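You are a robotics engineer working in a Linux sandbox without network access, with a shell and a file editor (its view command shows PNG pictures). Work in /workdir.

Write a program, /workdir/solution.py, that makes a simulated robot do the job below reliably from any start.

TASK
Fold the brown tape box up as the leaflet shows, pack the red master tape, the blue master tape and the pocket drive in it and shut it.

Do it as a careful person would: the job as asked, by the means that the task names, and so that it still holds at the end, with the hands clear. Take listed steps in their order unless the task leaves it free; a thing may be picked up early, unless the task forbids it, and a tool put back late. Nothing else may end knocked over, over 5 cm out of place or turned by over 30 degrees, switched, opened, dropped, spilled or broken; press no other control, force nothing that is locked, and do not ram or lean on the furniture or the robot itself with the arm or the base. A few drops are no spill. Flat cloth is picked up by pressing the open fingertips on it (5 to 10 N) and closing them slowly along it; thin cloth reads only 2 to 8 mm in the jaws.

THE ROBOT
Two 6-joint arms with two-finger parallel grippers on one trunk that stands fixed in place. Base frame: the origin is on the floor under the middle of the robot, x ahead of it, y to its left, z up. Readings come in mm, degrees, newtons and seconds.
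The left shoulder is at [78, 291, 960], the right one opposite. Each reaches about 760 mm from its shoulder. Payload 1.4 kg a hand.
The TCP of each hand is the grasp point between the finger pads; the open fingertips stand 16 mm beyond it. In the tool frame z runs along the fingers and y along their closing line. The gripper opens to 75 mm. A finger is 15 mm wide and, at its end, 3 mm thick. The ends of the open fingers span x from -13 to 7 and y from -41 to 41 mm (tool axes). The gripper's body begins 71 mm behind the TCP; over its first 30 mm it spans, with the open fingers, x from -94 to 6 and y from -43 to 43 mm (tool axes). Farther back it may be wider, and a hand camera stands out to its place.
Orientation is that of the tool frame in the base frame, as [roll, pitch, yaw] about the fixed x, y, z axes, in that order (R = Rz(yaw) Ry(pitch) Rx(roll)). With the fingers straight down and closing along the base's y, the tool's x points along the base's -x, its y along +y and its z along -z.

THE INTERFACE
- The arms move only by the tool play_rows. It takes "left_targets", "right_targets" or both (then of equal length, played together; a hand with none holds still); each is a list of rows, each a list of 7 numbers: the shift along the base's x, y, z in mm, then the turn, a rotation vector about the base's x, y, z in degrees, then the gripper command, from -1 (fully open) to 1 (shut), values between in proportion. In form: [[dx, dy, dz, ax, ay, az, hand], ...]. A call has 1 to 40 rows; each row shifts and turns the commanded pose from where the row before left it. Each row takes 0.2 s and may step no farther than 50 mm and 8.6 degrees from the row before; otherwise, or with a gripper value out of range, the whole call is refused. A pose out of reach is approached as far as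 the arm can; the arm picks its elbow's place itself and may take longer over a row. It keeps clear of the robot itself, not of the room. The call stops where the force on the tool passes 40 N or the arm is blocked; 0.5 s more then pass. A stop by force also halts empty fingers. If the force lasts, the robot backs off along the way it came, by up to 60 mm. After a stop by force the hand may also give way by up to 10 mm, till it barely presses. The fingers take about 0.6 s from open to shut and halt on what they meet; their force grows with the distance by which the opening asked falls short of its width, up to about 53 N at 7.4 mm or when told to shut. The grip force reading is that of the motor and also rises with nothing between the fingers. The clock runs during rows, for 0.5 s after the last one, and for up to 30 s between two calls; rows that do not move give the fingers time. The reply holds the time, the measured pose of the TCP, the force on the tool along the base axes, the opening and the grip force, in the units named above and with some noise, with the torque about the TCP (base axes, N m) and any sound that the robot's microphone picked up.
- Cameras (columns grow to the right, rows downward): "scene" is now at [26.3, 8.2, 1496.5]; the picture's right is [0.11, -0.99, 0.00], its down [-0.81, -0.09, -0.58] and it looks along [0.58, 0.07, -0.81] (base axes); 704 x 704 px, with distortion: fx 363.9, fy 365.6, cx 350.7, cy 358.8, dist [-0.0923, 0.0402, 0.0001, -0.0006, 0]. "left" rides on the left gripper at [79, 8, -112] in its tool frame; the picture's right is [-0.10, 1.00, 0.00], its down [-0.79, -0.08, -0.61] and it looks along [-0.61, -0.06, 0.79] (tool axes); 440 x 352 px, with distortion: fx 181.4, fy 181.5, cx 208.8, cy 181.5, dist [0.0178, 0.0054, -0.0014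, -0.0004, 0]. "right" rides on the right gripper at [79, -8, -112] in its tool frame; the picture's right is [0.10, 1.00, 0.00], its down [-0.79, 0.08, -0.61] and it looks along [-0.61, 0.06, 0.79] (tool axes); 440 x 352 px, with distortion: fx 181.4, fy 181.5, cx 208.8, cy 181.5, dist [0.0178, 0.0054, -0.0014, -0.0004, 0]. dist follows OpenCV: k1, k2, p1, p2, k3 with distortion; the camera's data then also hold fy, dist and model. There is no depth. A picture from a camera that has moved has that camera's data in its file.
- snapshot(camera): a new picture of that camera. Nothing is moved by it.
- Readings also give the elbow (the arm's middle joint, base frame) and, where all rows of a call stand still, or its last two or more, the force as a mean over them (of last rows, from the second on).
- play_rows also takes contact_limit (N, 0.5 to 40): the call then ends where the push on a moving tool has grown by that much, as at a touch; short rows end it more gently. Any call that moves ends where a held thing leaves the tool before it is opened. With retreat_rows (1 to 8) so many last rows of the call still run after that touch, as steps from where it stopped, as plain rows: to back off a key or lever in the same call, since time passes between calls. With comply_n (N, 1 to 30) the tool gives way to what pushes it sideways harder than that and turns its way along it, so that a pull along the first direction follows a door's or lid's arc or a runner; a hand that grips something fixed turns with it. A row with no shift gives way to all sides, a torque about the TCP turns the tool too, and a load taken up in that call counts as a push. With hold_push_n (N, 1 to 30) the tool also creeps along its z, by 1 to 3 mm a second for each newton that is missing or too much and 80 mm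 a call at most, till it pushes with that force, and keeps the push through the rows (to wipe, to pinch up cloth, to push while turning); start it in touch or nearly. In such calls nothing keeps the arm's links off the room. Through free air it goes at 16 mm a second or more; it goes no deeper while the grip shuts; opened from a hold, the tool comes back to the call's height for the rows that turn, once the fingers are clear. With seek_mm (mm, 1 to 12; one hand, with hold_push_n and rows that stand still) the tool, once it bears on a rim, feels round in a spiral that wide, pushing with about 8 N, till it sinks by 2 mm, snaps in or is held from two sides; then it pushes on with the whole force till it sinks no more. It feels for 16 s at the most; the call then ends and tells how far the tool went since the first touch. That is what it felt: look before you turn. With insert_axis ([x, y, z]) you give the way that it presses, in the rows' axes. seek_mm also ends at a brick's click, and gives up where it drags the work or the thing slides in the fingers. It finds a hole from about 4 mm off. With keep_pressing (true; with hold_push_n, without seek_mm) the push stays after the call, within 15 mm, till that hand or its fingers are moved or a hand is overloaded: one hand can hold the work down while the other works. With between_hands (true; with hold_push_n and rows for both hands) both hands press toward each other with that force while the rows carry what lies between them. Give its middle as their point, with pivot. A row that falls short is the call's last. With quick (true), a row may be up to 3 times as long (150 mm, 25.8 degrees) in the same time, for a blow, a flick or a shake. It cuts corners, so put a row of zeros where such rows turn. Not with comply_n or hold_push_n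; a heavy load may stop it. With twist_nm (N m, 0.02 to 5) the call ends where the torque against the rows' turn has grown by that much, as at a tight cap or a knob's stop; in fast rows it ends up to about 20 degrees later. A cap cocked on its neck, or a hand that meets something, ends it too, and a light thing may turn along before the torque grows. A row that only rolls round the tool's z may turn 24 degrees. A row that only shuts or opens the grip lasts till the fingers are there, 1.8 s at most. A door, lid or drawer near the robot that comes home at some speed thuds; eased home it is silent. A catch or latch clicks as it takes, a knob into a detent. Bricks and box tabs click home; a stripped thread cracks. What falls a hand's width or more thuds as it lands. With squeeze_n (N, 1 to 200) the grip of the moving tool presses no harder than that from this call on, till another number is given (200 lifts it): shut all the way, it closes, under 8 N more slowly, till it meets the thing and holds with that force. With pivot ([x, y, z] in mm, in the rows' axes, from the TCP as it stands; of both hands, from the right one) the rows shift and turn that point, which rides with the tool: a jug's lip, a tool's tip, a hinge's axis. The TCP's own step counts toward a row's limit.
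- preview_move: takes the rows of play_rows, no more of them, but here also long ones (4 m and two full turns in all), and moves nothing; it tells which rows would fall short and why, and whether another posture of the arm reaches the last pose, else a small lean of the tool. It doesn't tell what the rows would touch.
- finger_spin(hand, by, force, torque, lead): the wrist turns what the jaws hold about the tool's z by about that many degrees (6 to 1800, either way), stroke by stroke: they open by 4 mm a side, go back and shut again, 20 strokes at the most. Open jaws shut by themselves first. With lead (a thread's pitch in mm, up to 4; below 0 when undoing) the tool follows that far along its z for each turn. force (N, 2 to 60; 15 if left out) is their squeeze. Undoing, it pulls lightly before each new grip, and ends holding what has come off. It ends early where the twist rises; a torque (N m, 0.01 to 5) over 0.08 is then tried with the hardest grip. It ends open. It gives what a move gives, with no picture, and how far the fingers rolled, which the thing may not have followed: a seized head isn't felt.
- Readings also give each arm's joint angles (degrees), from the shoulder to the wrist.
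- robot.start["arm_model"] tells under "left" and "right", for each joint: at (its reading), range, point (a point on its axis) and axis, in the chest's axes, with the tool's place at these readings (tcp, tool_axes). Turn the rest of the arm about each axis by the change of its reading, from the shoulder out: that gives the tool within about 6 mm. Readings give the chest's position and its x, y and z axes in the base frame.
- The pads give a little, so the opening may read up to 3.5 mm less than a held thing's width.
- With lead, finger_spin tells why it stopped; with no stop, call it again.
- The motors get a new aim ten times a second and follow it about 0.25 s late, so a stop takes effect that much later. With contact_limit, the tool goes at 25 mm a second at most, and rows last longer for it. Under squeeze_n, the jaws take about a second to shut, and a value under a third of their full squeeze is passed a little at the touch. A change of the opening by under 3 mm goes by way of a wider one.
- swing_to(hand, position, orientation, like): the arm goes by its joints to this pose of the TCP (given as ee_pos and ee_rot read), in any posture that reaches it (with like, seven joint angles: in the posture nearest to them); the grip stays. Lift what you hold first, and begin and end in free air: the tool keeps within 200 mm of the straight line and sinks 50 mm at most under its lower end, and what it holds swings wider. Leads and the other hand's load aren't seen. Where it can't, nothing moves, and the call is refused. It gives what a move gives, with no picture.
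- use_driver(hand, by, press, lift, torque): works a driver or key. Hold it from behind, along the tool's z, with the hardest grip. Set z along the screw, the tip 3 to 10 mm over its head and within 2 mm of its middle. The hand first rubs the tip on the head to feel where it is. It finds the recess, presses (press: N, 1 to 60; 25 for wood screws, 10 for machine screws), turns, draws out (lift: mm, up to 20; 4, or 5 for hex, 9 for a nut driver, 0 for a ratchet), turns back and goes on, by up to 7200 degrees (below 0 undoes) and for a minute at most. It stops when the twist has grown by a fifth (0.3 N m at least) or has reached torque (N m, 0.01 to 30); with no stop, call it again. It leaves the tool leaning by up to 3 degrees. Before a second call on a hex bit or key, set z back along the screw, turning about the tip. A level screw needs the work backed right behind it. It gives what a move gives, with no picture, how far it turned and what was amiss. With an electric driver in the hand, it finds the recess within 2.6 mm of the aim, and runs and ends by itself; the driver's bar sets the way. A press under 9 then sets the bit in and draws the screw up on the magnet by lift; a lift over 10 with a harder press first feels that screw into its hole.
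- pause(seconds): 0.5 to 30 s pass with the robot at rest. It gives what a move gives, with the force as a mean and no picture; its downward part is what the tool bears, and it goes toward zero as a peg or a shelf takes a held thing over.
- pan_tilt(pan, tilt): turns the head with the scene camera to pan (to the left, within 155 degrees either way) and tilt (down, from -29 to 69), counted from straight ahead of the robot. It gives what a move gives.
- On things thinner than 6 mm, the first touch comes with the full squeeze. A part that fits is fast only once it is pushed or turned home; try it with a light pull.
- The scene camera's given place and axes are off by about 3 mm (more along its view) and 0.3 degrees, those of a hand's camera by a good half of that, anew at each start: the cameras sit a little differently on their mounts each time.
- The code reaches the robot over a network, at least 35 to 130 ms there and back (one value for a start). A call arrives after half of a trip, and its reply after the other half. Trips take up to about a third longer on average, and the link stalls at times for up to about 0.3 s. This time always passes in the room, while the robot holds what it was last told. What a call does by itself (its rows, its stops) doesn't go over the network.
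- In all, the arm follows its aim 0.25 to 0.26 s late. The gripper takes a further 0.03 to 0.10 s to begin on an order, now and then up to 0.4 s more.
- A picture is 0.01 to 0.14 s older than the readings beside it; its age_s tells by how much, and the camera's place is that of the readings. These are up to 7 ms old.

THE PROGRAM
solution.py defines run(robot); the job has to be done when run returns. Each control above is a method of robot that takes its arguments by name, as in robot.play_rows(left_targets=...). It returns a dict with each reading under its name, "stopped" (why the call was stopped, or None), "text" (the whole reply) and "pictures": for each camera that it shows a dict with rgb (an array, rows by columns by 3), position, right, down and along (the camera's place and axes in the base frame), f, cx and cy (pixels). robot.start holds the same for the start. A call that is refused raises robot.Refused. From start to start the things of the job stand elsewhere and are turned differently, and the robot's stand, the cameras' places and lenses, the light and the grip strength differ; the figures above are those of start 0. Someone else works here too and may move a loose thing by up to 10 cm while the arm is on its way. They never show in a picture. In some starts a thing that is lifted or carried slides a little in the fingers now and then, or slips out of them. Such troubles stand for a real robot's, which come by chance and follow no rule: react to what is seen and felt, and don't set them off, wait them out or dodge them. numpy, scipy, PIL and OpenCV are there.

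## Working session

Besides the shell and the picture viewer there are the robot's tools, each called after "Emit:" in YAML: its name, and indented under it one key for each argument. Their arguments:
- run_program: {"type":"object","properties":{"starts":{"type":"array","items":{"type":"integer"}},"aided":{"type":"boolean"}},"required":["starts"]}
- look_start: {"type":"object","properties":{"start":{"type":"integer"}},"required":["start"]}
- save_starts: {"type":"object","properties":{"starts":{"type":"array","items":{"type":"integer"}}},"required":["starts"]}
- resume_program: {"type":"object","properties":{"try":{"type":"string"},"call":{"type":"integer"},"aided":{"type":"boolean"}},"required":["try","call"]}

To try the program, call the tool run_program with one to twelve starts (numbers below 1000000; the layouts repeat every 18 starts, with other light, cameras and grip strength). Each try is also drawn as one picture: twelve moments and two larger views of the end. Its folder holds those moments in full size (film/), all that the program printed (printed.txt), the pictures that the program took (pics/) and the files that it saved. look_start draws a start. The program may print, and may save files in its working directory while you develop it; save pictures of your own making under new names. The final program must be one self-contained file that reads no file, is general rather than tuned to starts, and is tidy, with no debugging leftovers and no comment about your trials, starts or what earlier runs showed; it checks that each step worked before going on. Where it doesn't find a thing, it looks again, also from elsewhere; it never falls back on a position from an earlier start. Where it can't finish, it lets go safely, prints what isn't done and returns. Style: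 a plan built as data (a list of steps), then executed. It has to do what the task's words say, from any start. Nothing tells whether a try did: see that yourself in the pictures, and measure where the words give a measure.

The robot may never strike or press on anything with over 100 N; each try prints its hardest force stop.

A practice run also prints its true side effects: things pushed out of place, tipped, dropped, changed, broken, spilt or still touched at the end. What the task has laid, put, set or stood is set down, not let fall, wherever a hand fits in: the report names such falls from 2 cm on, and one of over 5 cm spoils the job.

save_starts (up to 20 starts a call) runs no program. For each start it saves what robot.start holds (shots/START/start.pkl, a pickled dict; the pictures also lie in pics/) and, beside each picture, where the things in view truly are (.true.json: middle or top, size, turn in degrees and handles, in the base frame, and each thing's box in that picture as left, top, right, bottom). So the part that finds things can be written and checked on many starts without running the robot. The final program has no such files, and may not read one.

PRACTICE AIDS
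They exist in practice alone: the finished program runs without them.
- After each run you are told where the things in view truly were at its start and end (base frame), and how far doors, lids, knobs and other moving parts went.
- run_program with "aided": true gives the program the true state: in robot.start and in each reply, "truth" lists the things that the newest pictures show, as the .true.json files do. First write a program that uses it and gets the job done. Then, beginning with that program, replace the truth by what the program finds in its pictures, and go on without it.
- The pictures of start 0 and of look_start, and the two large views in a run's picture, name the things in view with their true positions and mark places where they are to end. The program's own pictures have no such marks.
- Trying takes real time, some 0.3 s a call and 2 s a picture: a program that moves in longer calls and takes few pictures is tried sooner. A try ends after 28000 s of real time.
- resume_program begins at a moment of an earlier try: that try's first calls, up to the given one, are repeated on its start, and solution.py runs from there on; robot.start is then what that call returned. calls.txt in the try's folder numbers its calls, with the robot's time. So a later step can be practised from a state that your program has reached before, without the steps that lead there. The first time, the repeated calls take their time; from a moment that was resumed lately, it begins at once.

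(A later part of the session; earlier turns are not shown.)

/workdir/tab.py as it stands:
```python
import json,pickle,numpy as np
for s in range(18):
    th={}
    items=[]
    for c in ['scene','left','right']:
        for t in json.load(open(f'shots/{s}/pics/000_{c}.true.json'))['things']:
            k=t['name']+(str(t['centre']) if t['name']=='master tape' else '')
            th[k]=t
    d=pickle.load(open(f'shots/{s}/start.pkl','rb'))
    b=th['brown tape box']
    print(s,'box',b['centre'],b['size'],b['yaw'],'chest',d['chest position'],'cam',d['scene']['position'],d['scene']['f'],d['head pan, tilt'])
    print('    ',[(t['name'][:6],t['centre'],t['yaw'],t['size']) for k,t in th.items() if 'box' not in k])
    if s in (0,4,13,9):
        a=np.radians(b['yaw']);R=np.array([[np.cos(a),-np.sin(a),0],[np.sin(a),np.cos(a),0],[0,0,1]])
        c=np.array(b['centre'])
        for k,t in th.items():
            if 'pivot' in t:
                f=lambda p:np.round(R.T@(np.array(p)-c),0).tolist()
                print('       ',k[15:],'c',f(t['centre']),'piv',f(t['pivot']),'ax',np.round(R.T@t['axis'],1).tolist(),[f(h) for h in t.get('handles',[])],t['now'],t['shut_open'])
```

```bash
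cd /workdir; sed -i "s/d\['scene'\]/d['pictures']['scene']/g" tab.py; python3 tab.py
```

```text
0 box [473.0, 196.0, 751.0] [183.0, 193.0, 3.0] -17.0 chest [-0.0, 0.0, 959.9] cam [  26.3    8.2 1496.5] 363.9 [6.4, 54.3]
     [('master', [380.0, -229.0, 758.0], -100.0, [80.0, 58.0, 16.0]), ('master', [735.0, -81.0, 758.0], -60.0, [80.0, 58.0, 16.0]), ('pocket', [519.0, -97.0, 758.0], 22.0, [96.0, 50.0, 16.0])]
        left front ear c [-117.0, -123.0, 0.0] piv [-118.0, -93.0, 0.0] ax [-1.0, 0.0, 0.0] [[-107.0, -145.0, 0.0]] -0.0 [90.0, 0.0]
        left side c [-117.0, -0.0, 0.0] piv [-91.0, 0.0, 0.0] ax [0.0, 1.0, 0.0] [] 0.0 [90.0, 0.0]
        front wall c [-0.0, -122.0, 0.0] piv [-1.0, -97.0, 0.0] ax [-1.0, 0.0, 0.0] [] -0.0 [90.0, 0.0]
        wall top c [-1.0, -152.0, 0.0] piv [-1.0, -148.0, 0.0] ax [-1.0, 0.0, 0.0] [] 0.0 [90.0, 0.0]
        inner wall c [-0.0, -180.0, 0.0] piv [-1.0, -155.0, 0.0] ax [-1.0, 0.0, 0.0] [[-0.0, -197.0, 0.0]] 0.0 [90.0, 0.0]
        left back ear c [-116.0, 122.0, 0.0] piv [-118.0, 94.0, 0.0] ax [1.0, -0.0, 0.0] [[-106.0, 144.0, 0.0]] 0.0 [90.0, 0.0]
        back wall c [1.0, 121.0, 0.0] piv [1.0, 96.0, 0.0] ax [1.0, -0.0, 0.0] [] -0.0 [90.0, 0.0]
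        right front ear c [116.0, -123.0, 0.0] piv [118.0, -94.0, 0.0] ax [-1.0, 0.0, 0.0] [[112.0, -147.0, 0.0]] -0.0 [90.0, 0.0]
        right side c [117.0, -1.0, 0.0] piv [91.0, -1.0, 0.0] ax [-0.0, -1.0, 0.0] [] 0.0 [90.0, 0.0]
        left lid wing c [-106.0, 243.0, 0.0] piv [-86.0, 239.0, 0.0] ax [0.0, 1.0, 0.0] [[-121.0, 255.0, 0.0]] 0.0 [90.0, 0.0]
        right back ear c [118.0, 121.0, 0.0] piv [118.0, 93.0, 0.0] ax [1.0, -0.0, 0.0] [[113.0, 142.0, 0.0]] 0.0 [90.0, 0.0]
1 box [331.0, 238.0, 751.0] [183.0, 193.0, 3.0] -1.0 chest [-0.1, -0.1, 959.8] cam [  19.7   13.1 1489.9] 298.4 [11.3, 59.7]
     [('master', [309.0, -217.0, 758.0], -99.0, [80.0, 58.0, 16.0]), ('master', [509.0, -84.0, 758.0], -125.0, [80.0, 58.0, 16.0]), ('pocket', [659.0, -80.0, 758.0], -162.0, [96.0, 50.0, 16.0])]
2 box [396.0, 18.0, 751.0] [183.0, 193.0, 3.0] 31.0 chest [0.1, 0.1, 960.0] cam [  17.7  -15.4 1488.5] 288.0 [-13.5, 61.0]
     [('master', [401.0, -340.0, 758.0], -48.0, [80.0, 58.0, 16.0]), ('master', [438.0, -197.0, 761.0], -91.0, [80.0, 58.0, 16.0]), ('pocket', [609.0, -185.0, 758.0], 33.0, [96.0, 50.0, 16.0])]
3 box [503.0, 188.0, 751.0] [183.0, 193.0, 3.0] 8.0 chest [0.2, 0.1, 959.9] cam [  21.5   -4.7 1490.5] 322.7 [-4.0, 59.1]
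     [('master', [390.0, -104.0, 758.0], 150.0, [80.0, 58.0, 16.0]), ('master', [473.0, -275.0, 758.0], 6.0, [80.0, 58.0, 16.0]), ('pocket', [512.0, -102.0, 758.0], -81.0, [96.0, 50.0, 16.0])]
4 box [394.0, 42.0, 752.0] [183.0, 193.0, 3.0] 13.0 chest [0.1, -0.0, 960.1] cam [  14.2  -21.1 1486.7] 287.7 [-19.3, 62.5]
     [('master', [416.0, -272.0, 758.0], -10.0, [80.0, 58.0, 16.0]), ('master', [473.0, -385.0, 758.0], -96.0, [80.0, 58.0, 16.0]), ('pocket', [329.0, -387.0, 758.0], -90.0, [96.0, 50.0, 16.0])]
        left side c [-117.0, 0.0, 0.0] piv [-91.0, 1.0, 0.0] ax [0.0, 1.0, 0.0] [] -0.0 [90.0, 0.0]
        left front ear c [-118.0, -121.0, 0.0] piv [-119.0, -93.0, 0.0] ax [-1.0, 0.0, 0.0] [[-108.0, -144.0, 0.0]] -0.0 [90.0, 0.0]
        left back ear c [-116.0, 122.0, 0.0] piv [-117.0, 94.0, 0.0] ax [1.0, -0.0, 0.0] [[-106.0, 145.0, 0.0]] -0.0 [90.0, 0.0]
        front wall c [-2.0, -123.0, 0.0] piv [-1.0, -97.0, 0.0] ax [-1.0, 0.0, 0.0] [] -0.0 [90.0, 0.0]
        wall top c [-1.0, -152.0, 0.0] piv [-1.0, -148.0, 0.0] ax [-1.0, 0.0, 0.0] [] -0.0 [90.0, 0.0]
        inner wall c [-2.0, -180.0, 0.0] piv [-2.0, -155.0, 0.0] ax [-1.0, 0.0, 0.0] [[-1.0, -197.0, 0.0]] 0.0 [90.0, 0.0]
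        back wall c [0.0, 122.0, 0.0] piv [1.0, 96.0, 0.0] ax [1.0, -0.0, 0.0] [] -0.1 [90.0, 0.0]
        right side c [117.0, -1.0, 0.0] piv [91.0, -1.0, 0.0] ax [-0.0, -1.0, 0.0] [] -0.0 [90.0, 0.0]
        right front ear c [116.0, -123.0, 0.0] piv [117.0, -95.0, 0.0] ax [-1.0, 0.0, 0.0] [[111.0, -146.0, 0.0]] -0.0 [90.0, 0.0]
        left lid wing c [-105.0, 244.0, 0.0] piv [-85.0, 240.0, 0.0] ax [0.0, 1.0, 0.0] [[-120.0, 255.0, 0.0]] 0.0 [90.0, 0.0]
        right back ear c [118.0, 121.0, 0.0] piv [119.0, 92.0, 0.0] ax [1.0, -0.0, 0.0] [[114.0, 143.0, 0.0]] -0.0 [90.0, 0.0]
5 box [461.0, 178.0, 751.0] [183.0, 193.0, 3.0] -19.0 chest [-0.1, -0.0, 960.0] cam [  22.4   -5.3 1491.7] 317.8 [-4.5, 58.2]
     [('master', [380.0, -98.0, 758.0], 16.0, [80.0, 58.0, 16.0]), ('master', [622.0, -43.0, 758.0], -172.0, [80.0, 58.0, 16.0]), ('pocket', [559.0, -134.0, 758.0], -16.0, [96.0, 50.0, 16.0])]
6 box [478.0, 157.0, 751.0] [183.0, 193.0, 3.0] 3.0 chest [-0.0, 0.2, 960.0] cam [  31.6    7.7 1503.7] 291.9 [5.7, 48.9]
     [('master', [557.0, -254.0, 758.0], -25.0, [80.0, 58.0, 16.0]), ('master', [648.0, -42.0, 758.0], 125.0, [80.0, 58.0, 16.0]), ('pocket', [460.0, -130.0, 758.0], -90.0, [96.0, 50.0, 16.0])]
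7 box [472.0, 62.0, 751.0] [183.0, 193.0, 3.0] 14.0 chest [-0.0, -0.0, 960.0] cam [  24.2   -7.5 1492.1] 311.7 [-6.1, 57.0]
     [('master', [368.0, -218.0, 758.0], 171.0, [80.0, 58.0, 16.0]), ('master', [503.0, -296.0, 758.0], -176.0, [80.0, 58.0, 16.0]), ('pocket', [621.0, -168.0, 758.0], -153.0, [96.0, 50.0, 16.0])]
8 box [341.0, 257.0, 751.0] [183.0, 193.0, 3.0] 13.0 chest [-0.1, -0.2, 960.1] cam [  12.9   16.7 1484.5] 287.6 [15.9, 64.5]
     [('master', [255.0, -68.0, 758.0], -76.0, [80.0, 58.0, 16.0]), ('master', [389.0, -7.0, 758.0], 40.0, [80.0, 58.0, 16.0]), ('pocket', [542.0, -41.0, 758.0], 97.0, [96.0, 50.0, 16.0])]
9 box [299.0, 153.0, 751.0] [183.0, 193.0, 3.0] -14.0 chest [0.0, 0.0, 960.0] cam [  13.    -4.7 1482.7] 363.2 [-4.5, 66.2]
     [('master', [229.0, -148.0, 758.0], -53.0, [80.0, 58.0, 16.0]), ('master', [291.0, -273.0, 758.0], -155.0, [80.0, 58.0, 16.0]), ('pocket', [460.0, -122.0, 758.0], -17.0, [96.0, 50.0, 16.0])]
        front wall c [1.0, -122.0, 0.0] piv [0.0, -97.0, 0.0] ax [-1.0, -0.0, 0.0] [] -0.0 [90.0, 0.0]
        right side c [117.0, 0.0, 0.0] piv [92.0, 0.0, 0.0] ax [0.0, -1.0, 0.0] [] 0.0 [90.0, 0.0]
        wall top c [1.0, -151.0, 0.0] piv [1.0, -148.0, 0.0] ax [-1.0, -0.0, 0.0] [] -0.0 [90.0, 0.0]
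        right front ear c [118.0, -122.0, 0.0] piv [118.0, -93.0, 0.0] ax [-1.0, -0.0, 0.0] [[113.0, -145.0, 0.0]] -0.0 [90.0, 0.0]
        left side c [-117.0, -0.0, 0.0] piv [-91.0, -1.0, 0.0] ax [-0.0, 1.0, 0.0] [] 0.0 [90.0, 0.0]
        inner wall c [1.0, -180.0, 0.0] piv [0.0, -154.0, 0.0] ax [-1.0, -0.0, 0.0] [[1.0, -197.0, 0.0]] 0.0 [90.0, 0.0]
        back wall c [-0.0, 122.0, 0.0] piv [-0.0, 96.0, 0.0] ax [1.0, 0.0, 0.0] [] -0.0 [90.0, 0.0]
        left front ear c [-116.0, -124.0, 0.0] piv [-117.0, -94.0, 0.0] ax [-1.0, -0.0, 0.0] [[-106.0, -146.0, 0.0]] -0.0 [90.0, 0.0]
        right back ear c [117.0, 122.0, 0.0] piv [118.0, 93.0, 0.0] ax [1.0, 0.0, 0.0] [[113.0, 144.0, 0.0]] 0.0 [90.0, 0.0]
        left back ear c [-117.0, 121.0, 0.0] piv [-118.0, 92.0, 0.0] ax [1.0, 0.0, 0.0] [[-107.0, 143.0, 0.0]] 0.0 [90.0, 0.0]
        lid c [-1.0, 239.0, 0.0] piv [-1.0, 147.0, 0.0] ax [1.0, 0.0, 0.0] [] 0.0 [90.0, 0.0]
10 box [530.0, 78.0, 751.0] [183.0, 193.0, 3.0] 27.0 chest [-0.1, -0.0, 959.9] cam [  21.1  -16.5 1492.1] 392.8 [-13.9, 57.8]
     [('master', [407.0, -374.0, 758.0], -90.0, [80.0, 58.0, 16.0]), ('master', [476.0, -271.0, 758.0], -92.0, [80.0, 58.0, 16.0]), ('pocket', [603.0, -180.0, 758.0], 155.0, [96.0, 50.0, 16.0])]
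11 box [345.0, 273.0, 751.0] [183.0, 193.0, 3.0] -25.0 chest [-0.2, -0.0, 960.1] cam [  15.6   15.  1486.5] 378.8 [13.7, 62.7]
     [('master', [404.0, -179.0, 758.0], 56.0, [80.0, 58.0, 16.0]), ('master', [376.0, -44.0, 758.0], -145.0, [80.0, 58.0, 16.0]), ('pocket', [517.0, -44.0, 758.0], 165.0, [96.0, 50.0, 16.0])]
12 box [363.0, 146.0, 751.0] [183.0, 193.0, 3.0] -14.0 chest [-0.1, -0.1, 959.9] cam [  19.3   -6.9 1488.5] 295.4 [-6.1, 60.9]
     [('master', [302.0, -277.0, 758.0], 100.0, [80.0, 58.0, 16.0]), ('master', [303.0, -181.0, 758.0], 171.0, [80.0, 58.0, 16.0]), ('pocket', [416.0, -202.0, 758.0], 146.0, [96.0, 50.0, 16.0])]
13 box [535.0, 28.0, 752.0] [183.0, 193.0, 3.0] 28.0 chest [-0.0, -0.0, 960.1] cam [  23.5  -15.7 1494.6] 355.9 [-12.7, 55.8]
     [('master', [396.0, -310.0, 758.0], 153.0, [80.0, 58.0, 16.0]), ('master', [507.0, -436.0, 758.0], 161.0, [80.0, 58.0, 16.0]), ('pocket', [591.0, -269.0, 758.0], -122.0, [96.0, 50.0, 16.0])]
        left back ear c [-118.0, 121.0, 0.0] piv [-118.0, 92.0, 0.0] ax [1.0, 0.0, 0.0] [[-107.0, 143.0, 0.0]] -0.0 [90.0, 0.0]
        left side c [-117.0, -1.0, 0.0] piv [-91.0, -1.0, 0.0] ax [-0.0, 1.0, 0.0] [] -0.0 [90.0, 0.0]
        left lid wing c [-108.0, 242.0, -1.0] piv [-88.0, 238.0, -1.0] ax [-0.0, 1.0, 0.0] [[-123.0, 254.0, -1.0]] 0.0 [90.0, 0.0]
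        back wall c [-1.0, 122.0, 0.0] piv [-1.0, 97.0, 0.0] ax [1.0, 0.0, 0.0] [] -0.1 [90.0, 0.0]
        left front ear c [-117.0, -124.0, 0.0] piv [-117.0, -94.0, 0.0] ax [-1.0, -0.0, 0.0] [[-106.0, -146.0, -1.0]] 0.0 [90.0, 0.0]
        lid c [-1.0, 238.0, -1.0] piv [-1.0, 148.0, -1.0] ax [1.0, 0.0, 0.0] [] 0.1 [90.0, 0.0]
        front wall c [1.0, -123.0, 0.0] piv [1.0, -97.0, 0.0] ax [-1.0, -0.0, 0.0] [] 0.0 [90.0, 0.0]
        lid flap c [-2.0, 351.0, -1.0] piv [-2.0, 331.0, -1.0] ax [1.0, 0.0, 0.0] [[-2.0, 366.0, -1.0]] -0.0 [90.0, 0.0]
        wall top c [1.0, -151.0, 0.0] piv [1.0, -148.0, 0.0] ax [-1.0, -0.0, 0.0] [] 0.0 [90.0, 0.0]
        right back ear c [116.0, 123.0, 0.0] piv [118.0, 94.0, 0.0] ax [1.0, 0.0, 0.0] [[112.0, 144.0, 0.0]] -0.0 [90.0, 0.0]
        inner wall c [1.0, -179.0, 0.0] piv [1.0, -154.0, 0.0] ax [-1.0, -0.0, 0.0] [[2.0, -197.0, -1.0]] 0.0 [90.0, 0.0]
14 box [331.0, 69.0, 751.0] [183.0, 193.0, 3.0] 7.0 chest [0.1, -0.1, 960.1] cam [  14.8  -11.8 1485.1] 314.0 [-10.9, 64.0]
     [('master', [359.0, -167.0, 760.0], -66.0, [80.0, 58.0, 16.0]), ('master', [283.0, -289.0, 758.0], 136.0, [80.0, 58.0, 16.0]), ('pocket', [508.0, -250.0, 760.0], 91.0, [96.0, 50.0, 16.0])]
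15 box [537.0, 145.0, 751.0] [183.0, 193.0, 3.0] 27.0 chest [0.0, 0.0, 960.1] cam [  24.1  -10.1 1494.1] 287.4 [-8.2, 56.2]
     [('master', [456.0, -270.0, 758.0], -42.0, [80.0, 58.0, 16.0]), ('master', [650.0, -115.0, 758.0], -119.0, [80.0, 58.0, 16.0]), ('pocket', [450.0, -161.0, 758.0], 171.0, [96.0, 50.0, 16.0])]
16 box [425.0, 139.0, 751.0] [183.0, 193.0, 3.0] 21.0 chest [-0.1, 0.0, 960.0] cam [  20.2   -7.6 1489.6] 363.6 [-6.5, 60.0]
     [('master', [351.0, -312.0, 758.0], -113.0, [80.0, 58.0, 16.0]), ('master', [351.0, -173.0, 758.0], 123.0, [80.0, 58.0, 16.0]), ('pocket', [569.0, -156.0, 758.0], -60.0, [96.0, 50.0, 16.0])]
17 box [497.0, 71.0, 751.0] [183.0, 193.0, 3.0] 4.0 chest [-0.1, 0.1, 960.1] cam [  25.9  -12.7 1496.7] 366.4 [-10.0, 54.1]
     [('master', [485.0, -302.0, 758.0], -7.0, [80.0, 58.0, 16.0]), ('master', [592.0, -222.0, 758.0], 120.0, [80.0, 58.0, 16.0]), ('pocket', [731.0, -131.0, 758.0], 126.0, [96.0, 50.0, 16.0])]
```

```bash
cd /workdir; python3 -c "
from PIL import Image
im=Image.open('shots/17/pics/000_scene.png').crop((20,175,260,375)).resize((1200,1000),Image.LANCZOS); im.save('pics/a.png')
"
```

```text
(no output)
```

View /workdir/pics/a.png

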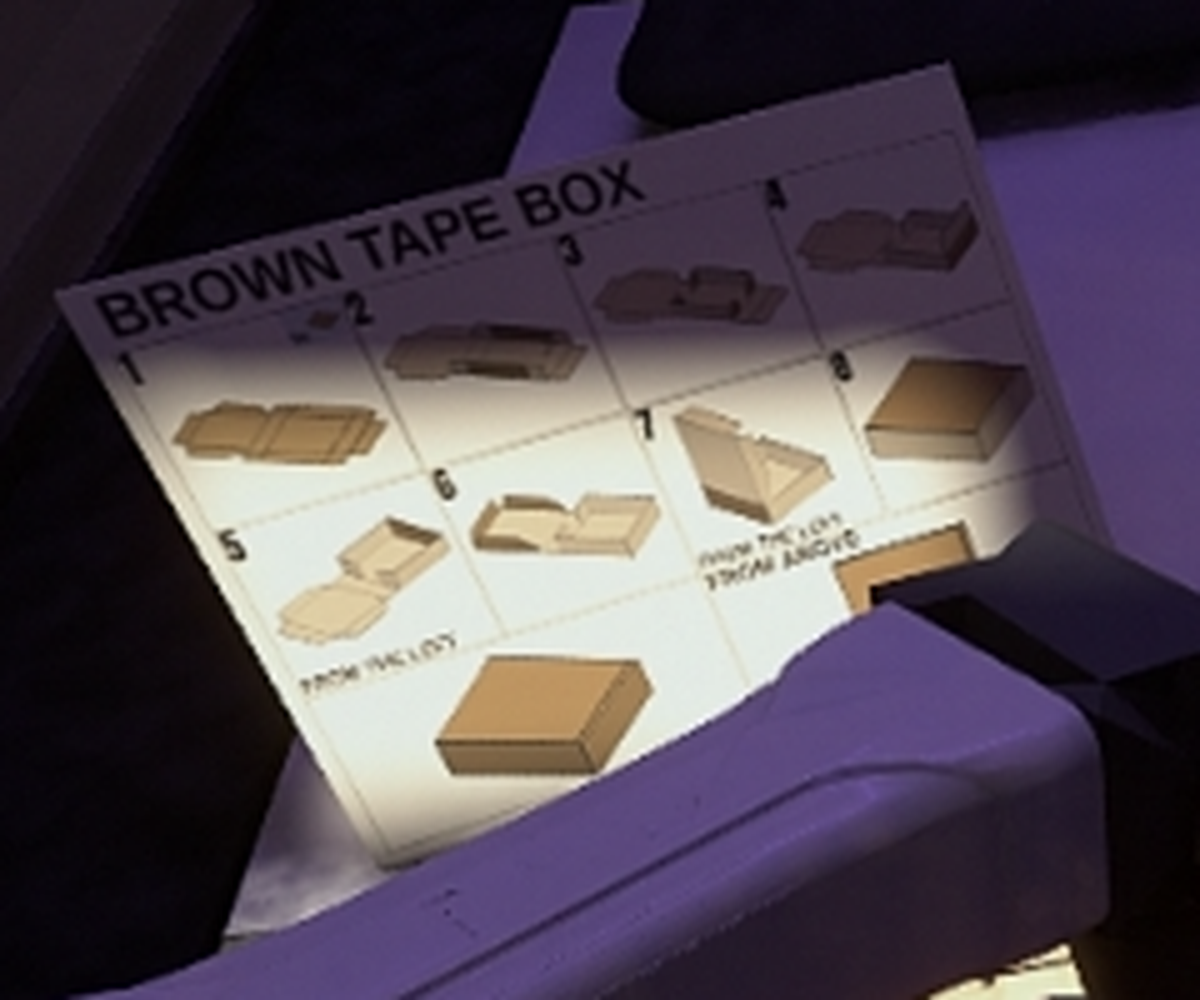

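```bash
mkdir -p /workdir/dev && cd /workdir/dev && cat > kin.py <<'E'
import numpy as np
from scipy.spatial.transform import Rotation as Rot
def rv(v): return Rot.from_rotvec(np.asarray(v,float)).as_matrix()
def rpy(a): return Rot.from_euler('xyz',a,degrees=True).as_matrix()
def unit(v): v=np.asarray(v,float); return v/np.linalg.norm(v)
def rz(d): return rv([0,0,np.radians(d)])
def rx(d): return rv([np.radians(d),0,0])
def ry(d): return rv([0,np.radians(d),0])
def logR(R): return Rot.from_matrix(R).as_rotvec()
def tool(z,y=None,x=None):
    z=unit(z)
    if y is not None:
        y=np.asarray(y,float); y=unit(y-z*(y@z)); x=np.cross(y,z)
    else:
        x=np.asarray(x,float); x=unit(x-z*(x@z)); y=np.cross(z,x)
    return np.stack([x,y,z],1)
class Chain:
    def __init__(s,m,chest):
        idx=[0,1,3,4,5,6]
        s.at=np.array(m['at'])[idx]; s.rng=np.array(m['range'])[idx]
        s.pt=np.array(m['point'])[idx]+chest; s.ax=np.array([unit(m['axis'][i]) for i in idx])
        s.tcp=np.array(m['tcp'])+chest
        u,_,vt=np.linalg.svd(np.array(m['tool_axes']).T); s.R0=u@vt
    def fk(s,q,full=False):
        R=np.eye(3);t=np.zeros(3);P=[];A=[]
        for i in range(6):
            p=R@s.pt[i]+t;a=R@s.ax[i];P.append(p);A.append(a)
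            Q=rv(a*np.radians(q[i]-s.at[i]));R=Q@R;t=Q@(t-p)+p
        if full: return R@s.tcp+t,R@s.R0,np.array(P),np.array(A)
        return R@s.tcp+t,R@s.R0
    def ik(s,p,R,q0=None,n=60):
        q=np.array(s.at if q0 is None else q0,float)
        for _ in range(n):
            t,Rt,P,A=s.fk(q,True)
            e=np.r_[p-t,200*logR(R@Rt.T)]
            if np.linalg.norm(e)<.05: break
            J=np.vstack([np.cross(A,t-P).T,200*A.T])
            d=np.degrees(np.linalg.solve(J.T@J+100*np.eye(6),J.T@e))
            d*=min(1,20/np.abs(d).max())
            q=np.clip(q+d,s.rng[:,0],s.rng[:,1]); q[2]=max(q[2],16)
        return q,np.linalg.norm(e)
E
cat > lib0.py <<'E'
class Arms:
    def __init__(s,robot):
        s.r=robot; s.last=robot.start; s.n=0
        s.cmd={h:s.pose(h) for h in('left','right')}
        s.g={'left':-1.,'right':-1.}
    def pose(s,h): return np.array(s.last[h+'_ee_pos'],float),rpy(s.last[h+'_ee_rot'])
    def rows(s,h,way,step=30,turn=7):
        p,R=s.cmd[h]; out=[]; g=s.g[h]
        for w in way:
            p1=np.asarray(w[0],float) if w[0] is not None else p; R1=w[1] if w[1] is not None else R
            if len(w)>2 and w[2] is not None: g=w[2]
            d=p1-p; a=np.degrees(logR(R1@R.T))
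            n=int(max(1,np.ceil(np.linalg.norm(d)/step),np.ceil(np.linalg.norm(a)/turn)))
            out+=[[*map(float,d/n),*map(float,a/n),float(g)]]*n
            p,R=p1,R1
        s.cmd[h]=(p,R); s.g[h]=g
        return out
    def go(s,h,way,step=30,turn=7,say=True,**k):
        rows=s.rows(h,way,step,turn)
        for i in range(0,len(rows),40):
            s.last=s.r.play_rows(**{h+'_targets':rows[i:i+40]},**k)
            if s.last['stopped']: break
        if say: s.say(h)
        return s.last
    def say(s,h):
        p,R=s.pose(h);c,Rc=s.cmd[h];L=s.last
        print('t%.1f'%L['time'],h,'p',np.round(p,1),'lag',np.round(p-c,1),np.round(np.degrees(logR(R@Rc.T)),1),'F',L[h+'_contact_force'],'w',L[h+'_grip_width'],'q',np.round(L[h+'_joint angles']).astype(int),L['stopped'])
E
cat > e1.py <<'E'
def run(robot):
    import time
    A=Arms(robot); D=tool([0,0,-1],[0,1,0])
    r=A.go('left',[([300,330,1000],D)]); print(r['text']); print(r.keys(), r['pictures'].keys())
    A.go('right',[([280,-380,1000],D)])
    r=robot.snapshot(camera='scene'); print(r['text']); print(r.keys()); print(r.get('truth'))
    for p in ([540,400,930],[540,280,930],[560,400,860],[560,280,860]):
        A.go('left',[(p,ry(-40)@D)]); robot.snapshot(camera='left')
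    for p in ([400,330,900],[400,180,900],[400,30,900]):
        A.go('left',[(p,ry(15)@D)]); robot.snapshot(camera='left')
    A.go('left',[([400,90,950],rz(0)@D)])
    A.go('right',[([400,-70,900],tool([0,1,-.5],x=[0,0,1]))]); robot.snapshot(camera='right');robot.snapshot(camera='scene')
    A.go('left',[([400,90,950],rz(-80)@D,1)]); robot.snapshot(camera='right');robot.snapshot(camera='left');robot.snapshot(camera='scene')
E
cat kin.py lib0.py e1.py > ../solution.py
```

```text
(no output)
```

Emit:
run_program:
  starts: [17]
  aided: true

```text
start 17: the program ran to its end; ended at 26 s after 25 calls; force stops 0; side effects: none; picture: runs/002_start17/film.png
truly, at the start (base frame, mm): brown tape box middle [497.0, 71.0, 751.0], turned 4.0 degrees; master tape middle [485.0, -302.0, 758.0], turned -7.0 degrees; brown tape box inside top [496.0, 73.0, 753.0], turned 4.0 degrees; master tape middle [592.0, -222.0, 758.0], turned 120.0 degrees; pocket drive middle [731.0, -131.0, 758.0], turned 126.0 degrees; brown tape box left side middle [380.0, 63.0, 751.0], turned to 0.0 degrees (shut 90.0, open 0.0); brown tape box left back ear middle [372.0, 185.0, 751.0], turned to 0.0 degrees (shut 90.0, open 0.0); brown tape box left front ear middle [388.0, -59.0, 751.0], turned to -0.0 degrees (shut 90.0, open 0.0); brown tape box inner wall middle [509.0, -108.0, 751.0], turned to 0.0 degrees (shut 90.0, open 0.0); brown tape box back wall middle [488.0, 193.0, 751.0], turned to -0.0 degrees (shut 90.0, open 0.0); brown tape box left lid wing middle [373.0, 306.0, 751.0], turned to 0.0 degrees (shut 90.0, open 0.0); brown tape box wall top middle [507.0, -79.0, 751.0], turned to -0.0 degrees (shut 90.0, open 0.0); brown tape box front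 wall middle [505.0, -51.0, 751.0], turned to -0.0 degrees (shut 90.0, open 0.0); brown tape box lid middle [480.0, 310.0, 751.0], turned to 0.0 degrees (shut 90.0, open 0.0); brown tape box right side middle [613.0, 79.0, 751.0], turned to 0.0 degrees (shut 90.0, open 0.0); brown tape box right back ear middle [605.0, 201.0, 751.0], turned to 0.0 degrees (shut 90.0, open 0.0)
truly, at the end (base frame, mm): brown tape box middle [497.0, 71.0, 751.0], turned 4.0 degrees; master tape middle [485.0, -302.0, 758.0], turned -7.0 degrees; brown tape box inside top [496.0, 73.0, 753.0], turned 4.0 degrees; master tape middle [592.0, -222.0, 758.0], turned 120.0 degrees; pocket drive middle [731.0, -131.0, 758.0], turned 126.0 degrees; brown tape box left front ear middle [388.0, -59.0, 751.0], turned to -0.0 degrees (shut 90.0, open 0.0); brown tape box front wall middle [505.0, -51.0, 751.0], turned to -0.0 degrees (shut 90.0, open 0.0); brown tape box wall top middle [507.0, -79.0, 751.0], turned to -0.0 degrees (shut 90.0, open 0.0); brown tape box inner wall middle [509.0, -108.0, 751.0], turned to 0.0 degrees (shut 90.0, open 0.0); brown tape box left back ear middle [372.0, 185.0, 751.0], turned to 0.0 degrees (shut 90.0, open 0.0); brown tape box left side middle [380.0, 63.0, 751.0], turned to 0.0 degrees (shut 90.0, open 0.0); brown tape box back wall middle [488.0, 193.0, 751.0], turned to -0.0 degrees (shut 90.0, open 0.0); brown tape box left lid wing middle [373.0, 306.0, 751.0], turned to 0.0 degrees (shut 90.0, open 0.0); brown tape box lid middle [480.0, 310.0, 751.0], turned to 0.0 degrees (shut 90.0, open 0.0); brown tape box right front ear middle [622.0, -43.0, 751.0], turned to -0.0 degrees (shut 90.0, open 0.0); brown tape box right back ear middle [605.0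, 201.0, 751.0], turned to 0.0 degrees (shut 90.0, open 0.0)
truly, parts that move: brown tape box left side turns from 90 (shut) to 0 (open) degrees: 0 at the start, 0 to 0 on the way, 0 at the end; brown tape box left back ear turns from 90 (shut) to 0 (open) degrees: 0 at the start, 0 to 0 on the way, 0 at the end; brown tape box left front ear turns from 90 (shut) to 0 (open) degrees: -0 at the start, -0 to -0 on the way, -0 at the end; brown tape box inner wall turns from 90 (shut) to 0 (open) degrees: 0 at the start, 0 to 0 on the way, 0 at the end; brown tape box back wall turns from 90 (shut) to 0 (open) degrees: -0 at the start, -0 to -0 on the way, -0 at the end; brown tape box left lid wing turns from 90 (shut) to 0 (open) degrees: 0 at the start, 0 to 0 on the way, 0 at the end; brown tape box wall top turns from 90 (shut) to 0 (open) degrees: -0 at the start, -0 to -0 on the way, -0 at the end; brown tape box front wall turns from 90 (shut) to 0 (open) degrees: -0 at the start, -0 to -0 on the way, -0 at the end
 'axis': [1.0, 0.07, 0.0], 'pivot': [490.0, 168.0, 751.0], 'now': -0.0, 'shut_open': [90.0, 0.0]}, {'name': 'brown tape box left side', 'centre': [380.0, 63.0, 751.0], 'moves': 'turns', 'axis': [-0.07, 1.0, 0.0], 'pivot': [405.0, 65.0, 751.0], 'now': 0.0, 'shut_open': [90.0, 0.0]}, {'name': 'brown tape box right lid wing', 'centre': [587.0, 321.0, 751.0], 'handles': [[601.0, 333.0, 751.0]], 'moves': 'turns', 'axis': [0.07, -1.0, 0.0], 'pivot': [567.0, 316.0, 751.0], 'now': 0.0, 'shut_open': [90.0, 0.0]}, {'name': 'brown tape box right back ear', 'centre': [605.0, 201.0, 751.0], 'handles': [[599.0, 222.0, 751.0]], 'moves': 'turns', 'axis': [1.0, 0.07, 0.0], 'pivot': [608.0, 172.0, 751.0], 'now': 0.0, 'shut_open': [90.0, 0.0]}, {'name': 'brown tape box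 left front ear', 'centre': [388.0, -59.0, 751.0], 'handles': [[400.0, -81.0, 751.0]], 'moves': 'turns', 'axis': [-1.0, -0.07, 0.0], 'pivot': [385.0, -30.0, 751.0], 'now': -0.0, 'shut_open': [90.0, 0.0]}, {'name': 'brown tape box inner wall', 'centre': [509.0, -108.0, 751.0], 'handles': [[510.0, -125.0, 751.0]], 'moves': 'turns', 'axis': [-1.0, -0.07, 0.0], 'pivot': [507.0, -83.0, 751.0], 'now': 0.0, 'shut_open': [90.0, 0.0]}]
t7.0 left p [538.5 400.8 931.5] lag [-1.5  0.8  1.5] [ 0.2 -0.   0. ] F [0.1, -0.1, 0.0] w 75.2 q [-14  23   0  94  24  81 -11] None
t8.5 left p [540.7 281.8 927.7] lag [ 0.7  1.8 -2.3] [-0.   0.1 -0. ] F [2.2, -0.6, 0.9] w 75.2 q [ 2 22  0 97 21 92  2] None
t10.2 left p [556.4 399.9 860. ] lag [-3.6 -0.1  0. ] [-0.   0.3  0.1] F [-1.5, -0.5, -1.0] w 75.2 q [-13  32   0  97  12  82 -10] None
t11.7 left p [558.4 280.1 857.4] lag [-1.6  0.1 -2.6] [-0.   0.4  0. ] F [1.7, -0.3, -0.4] w 75.2 q [  3  31   0 100   9  92   2] None
t14.0 left p [401.  328.5 901.3] lag [ 1.  -1.5  1.3] [-0.3 -0.5  0.1] F [-1.8, 0.5, -0.9] w 75.2 q [-4 42  0 70 83 91 -4] None
t15.8 left p [400.3 182.9 900.4] lag [0.3 2.9 0.4] [ 0.  -0.4 -0. ] F [-2.6, 0.3, -0.2] w 75.2 q [15 45  0 64 85 86 15] None
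t17.1 left p [406.1 117.6 894.3] lag [ 6.1 87.6 -5.7] [-1.  -2.8 -0.1] F [-1.9, 1.1, -1.2] w 75.2 q [23 50  0 56 85 84 22] None
t18.4 left p [397.7 177.3 945.4] lag [-2.3 87.3 -4.6] [-0.3  0.3 -0.1] F [1.9, -0.8, 0.9] w 75.2 q [18 29  0 75 76 90 18] None
t22.2 right p [402.2 -70.7 902. ] lag [ 2.2 -0.7  2. ] [-0.4 -0.5  0. ] F [-0.7, -1.1, -0.3] w 74.7 q [ 10  29   0 121  10  29 111] None
t25.5 left p [396.9 181.9 946. ] lag [-3.1 91.9 -4. ] [-0.3  0.4  0.6] F [-0.7, 1.0, -0.6] w 0.0 q [ 25  25   0  82  73  90 -54] None
```

```bash
cd /workdir; ls runs/002_start17 runs/002_start17/*/; head -c 1500 runs/002_start17/printed.txt; cat runs/002_start17/calls.txt | cut -c1-200 | head -8
cat > dev/mont.py <<'E'
import sys
from PIL import Image
# mont.py out cols scale files...
out,cols,sc=sys.argv[1],int(sys.argv[2]),float(sys.argv[3]); ims=[Image.open(f).convert('RGB') for f in sys.argv[4:]]
w=int(max(i.width for i in ims)*sc);h=int(max(i.height for i in ims)*sc)
W=Image.new('RGB',(w*cols,h*((len(ims)+cols-1)//cols)))
for k,i in enumerate(ims): W.paste(i.resize((int(i.width*sc),int(i.height*sc)),Image.LANCZOS),((k%cols)*w,(k//cols)*h))
W.save(out)
E
```

```text
runs/002_start17:
calls.txt
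film
film.png
pics
printed.txt
solution.py

runs/002_start17/film/:
00_0s.png
01_5s.png
02_5s.png
03_10s.png
04_16s.png
05_16s.png
06_22s.png
07_22s.png
08_22s.png
09_26s.png
10_26s.png
11_26s.png

runs/002_start17/pics/:
000_left.json
000_left.png
000_right.json
000_right.png
000_scene.json
000_scene.png
003_scene.json
003_scene.png
005_left.json
005_left.png
007_left.json
007_left.png
010_left.json
010_left.png
012_left.json
012_left.png
014_left.json
014_left.png
017_left.json
017_left.png
019_left.json
019_left.png
023_right.json
023_right.png
024_scene.json
024_scene.png
026_right.json
026_right.png
027_left.json
027_left.png
028_scene.json
028_scene.png
t2.6 left p [300.2 330.2 999.2] lag [ 0.2  0.2 -0.8] [ 0.2 -0.1 -0.3] F [-1.3, 0.0, -2.1] w 75.2 q [-6  3  0 97 80 90 -6] None
time: 2.6
left_ee_pos: [300.2, 330.2, 999.2]
left_ee_rot: [179.8, 0.1, 179.7]
left_contact_force: [-1.3, 0.0, -2.1]
left_torque: [-0.03, -0.06, 0.03]
left_grip_width: 75.2
left_grasp_force: 0.0
left_joint angles: [-5.9, 2.9, 0.0, 97.2, 79.7, 90.2, -6.2]
left_elbow: [94.1, 301.9, 1224.8]
right_ee_pos: [328.1, -218.6, 993.5]
right_ee_rot: [179.8, -0.1, 180.0]
right_contact_force: [1.2, -0.6, 0.1]
right_torque: [0.01, -0.01, -0.02]
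right_grip_width: 74.7
right_grasp_force: 0.1
right_joint angles: [14.5, 11.2, 0.0, 89.2, 79.7, 89.8, 14.5]
right_elbow: [130.0, -283.4, 1219.5]
left joints allow a turn about the tool's z of: [120.0, -130.0]
chest position: [-0.1, 0.1, 960.1]
chest axes: [[1.0, 0.0, 0.0], [0.0, 1.0, 0.0], [0.0, 0.0, 1.0]]
head pan, tilt: [-10.0, 54.1]
dict_keys(['stopped', 'text', 'time', 'left_ee_pos', 'left_ee_rot', 'left_contact_force', 'left_torque', 'left_grip_width', 'left_grasp_force', 'left_joint angles', 'left_elbow', 'right_ee_pos', 'right_ee_rot', 'right_contact_force', 'right_torque', 'right_grip_width', 'right_grasp_force', 'right_joint angles', 'right_elbow', "left joints allow a turn about the tool's z of", 'chest position', 'chest axes', 'head pan, tilt', 'truth', 'pictures']) dict_keys([])
t4.4 right p [ 283.  -380.   999.9] lag [ 3.   0.  -0.1] [-0.4  0.2 -0.1] F [-0.7, 0.8, -0.3] w 74.7 q [-16   2   0  99  80  90 -16] None
1 2.6 s play_rows
2 4.4 s play_rows
3 4.5 s snapshot
4 7.0 s play_rows
5 7.1 s snapshot
6 8.5 s play_rows
7 8.6 s snapshot
8 10.2 s play_rows
```

View /workdir/runs/002_start17/film.png

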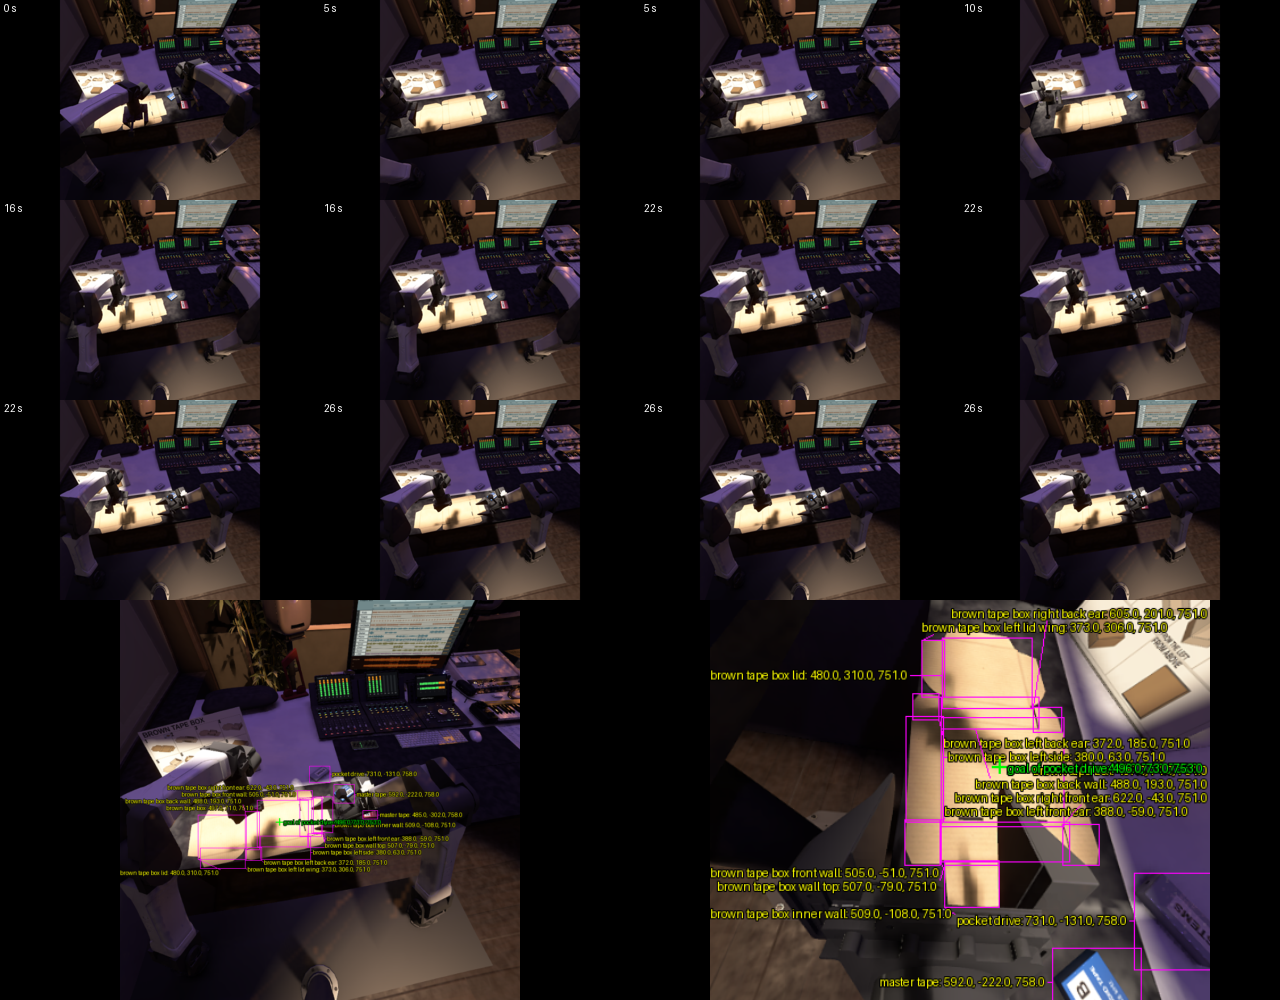

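```bash
cd /workdir; R=runs/002_start17/pics; python3 - <<'E'
from PIL import Image
import numpy as np
R='runs/002_start17/pics/'
W=Image.new('RGB',(1760,1408))
for k,n in enumerate(['005','007','010','012']):
    a=np.array(Image.open(R+n+'_left.png').convert('RGB').rotate(180))/255.
    W.paste(Image.fromarray((a**.6*255).astype('uint8')).resize((880,704),Image.LANCZOS),((k%2)*880,(k//2)*704))
W.save('pics/a.png')
W=Image.new('RGB',(1760,1408))
for k,n in enumerate(['017_left','023_right','026_right','027_left']):
    a=np.array(Image.open(R+n+'.png').convert('RGB').rotate(180))/255.
    W.paste(Image.fromarray((a**.6*255).astype('uint8')).resize((880,704),Image.LANCZOS),((k%2)*880,(k//2)*704))
W.save('pics/b.png')
E
```

```text
(no output)
```

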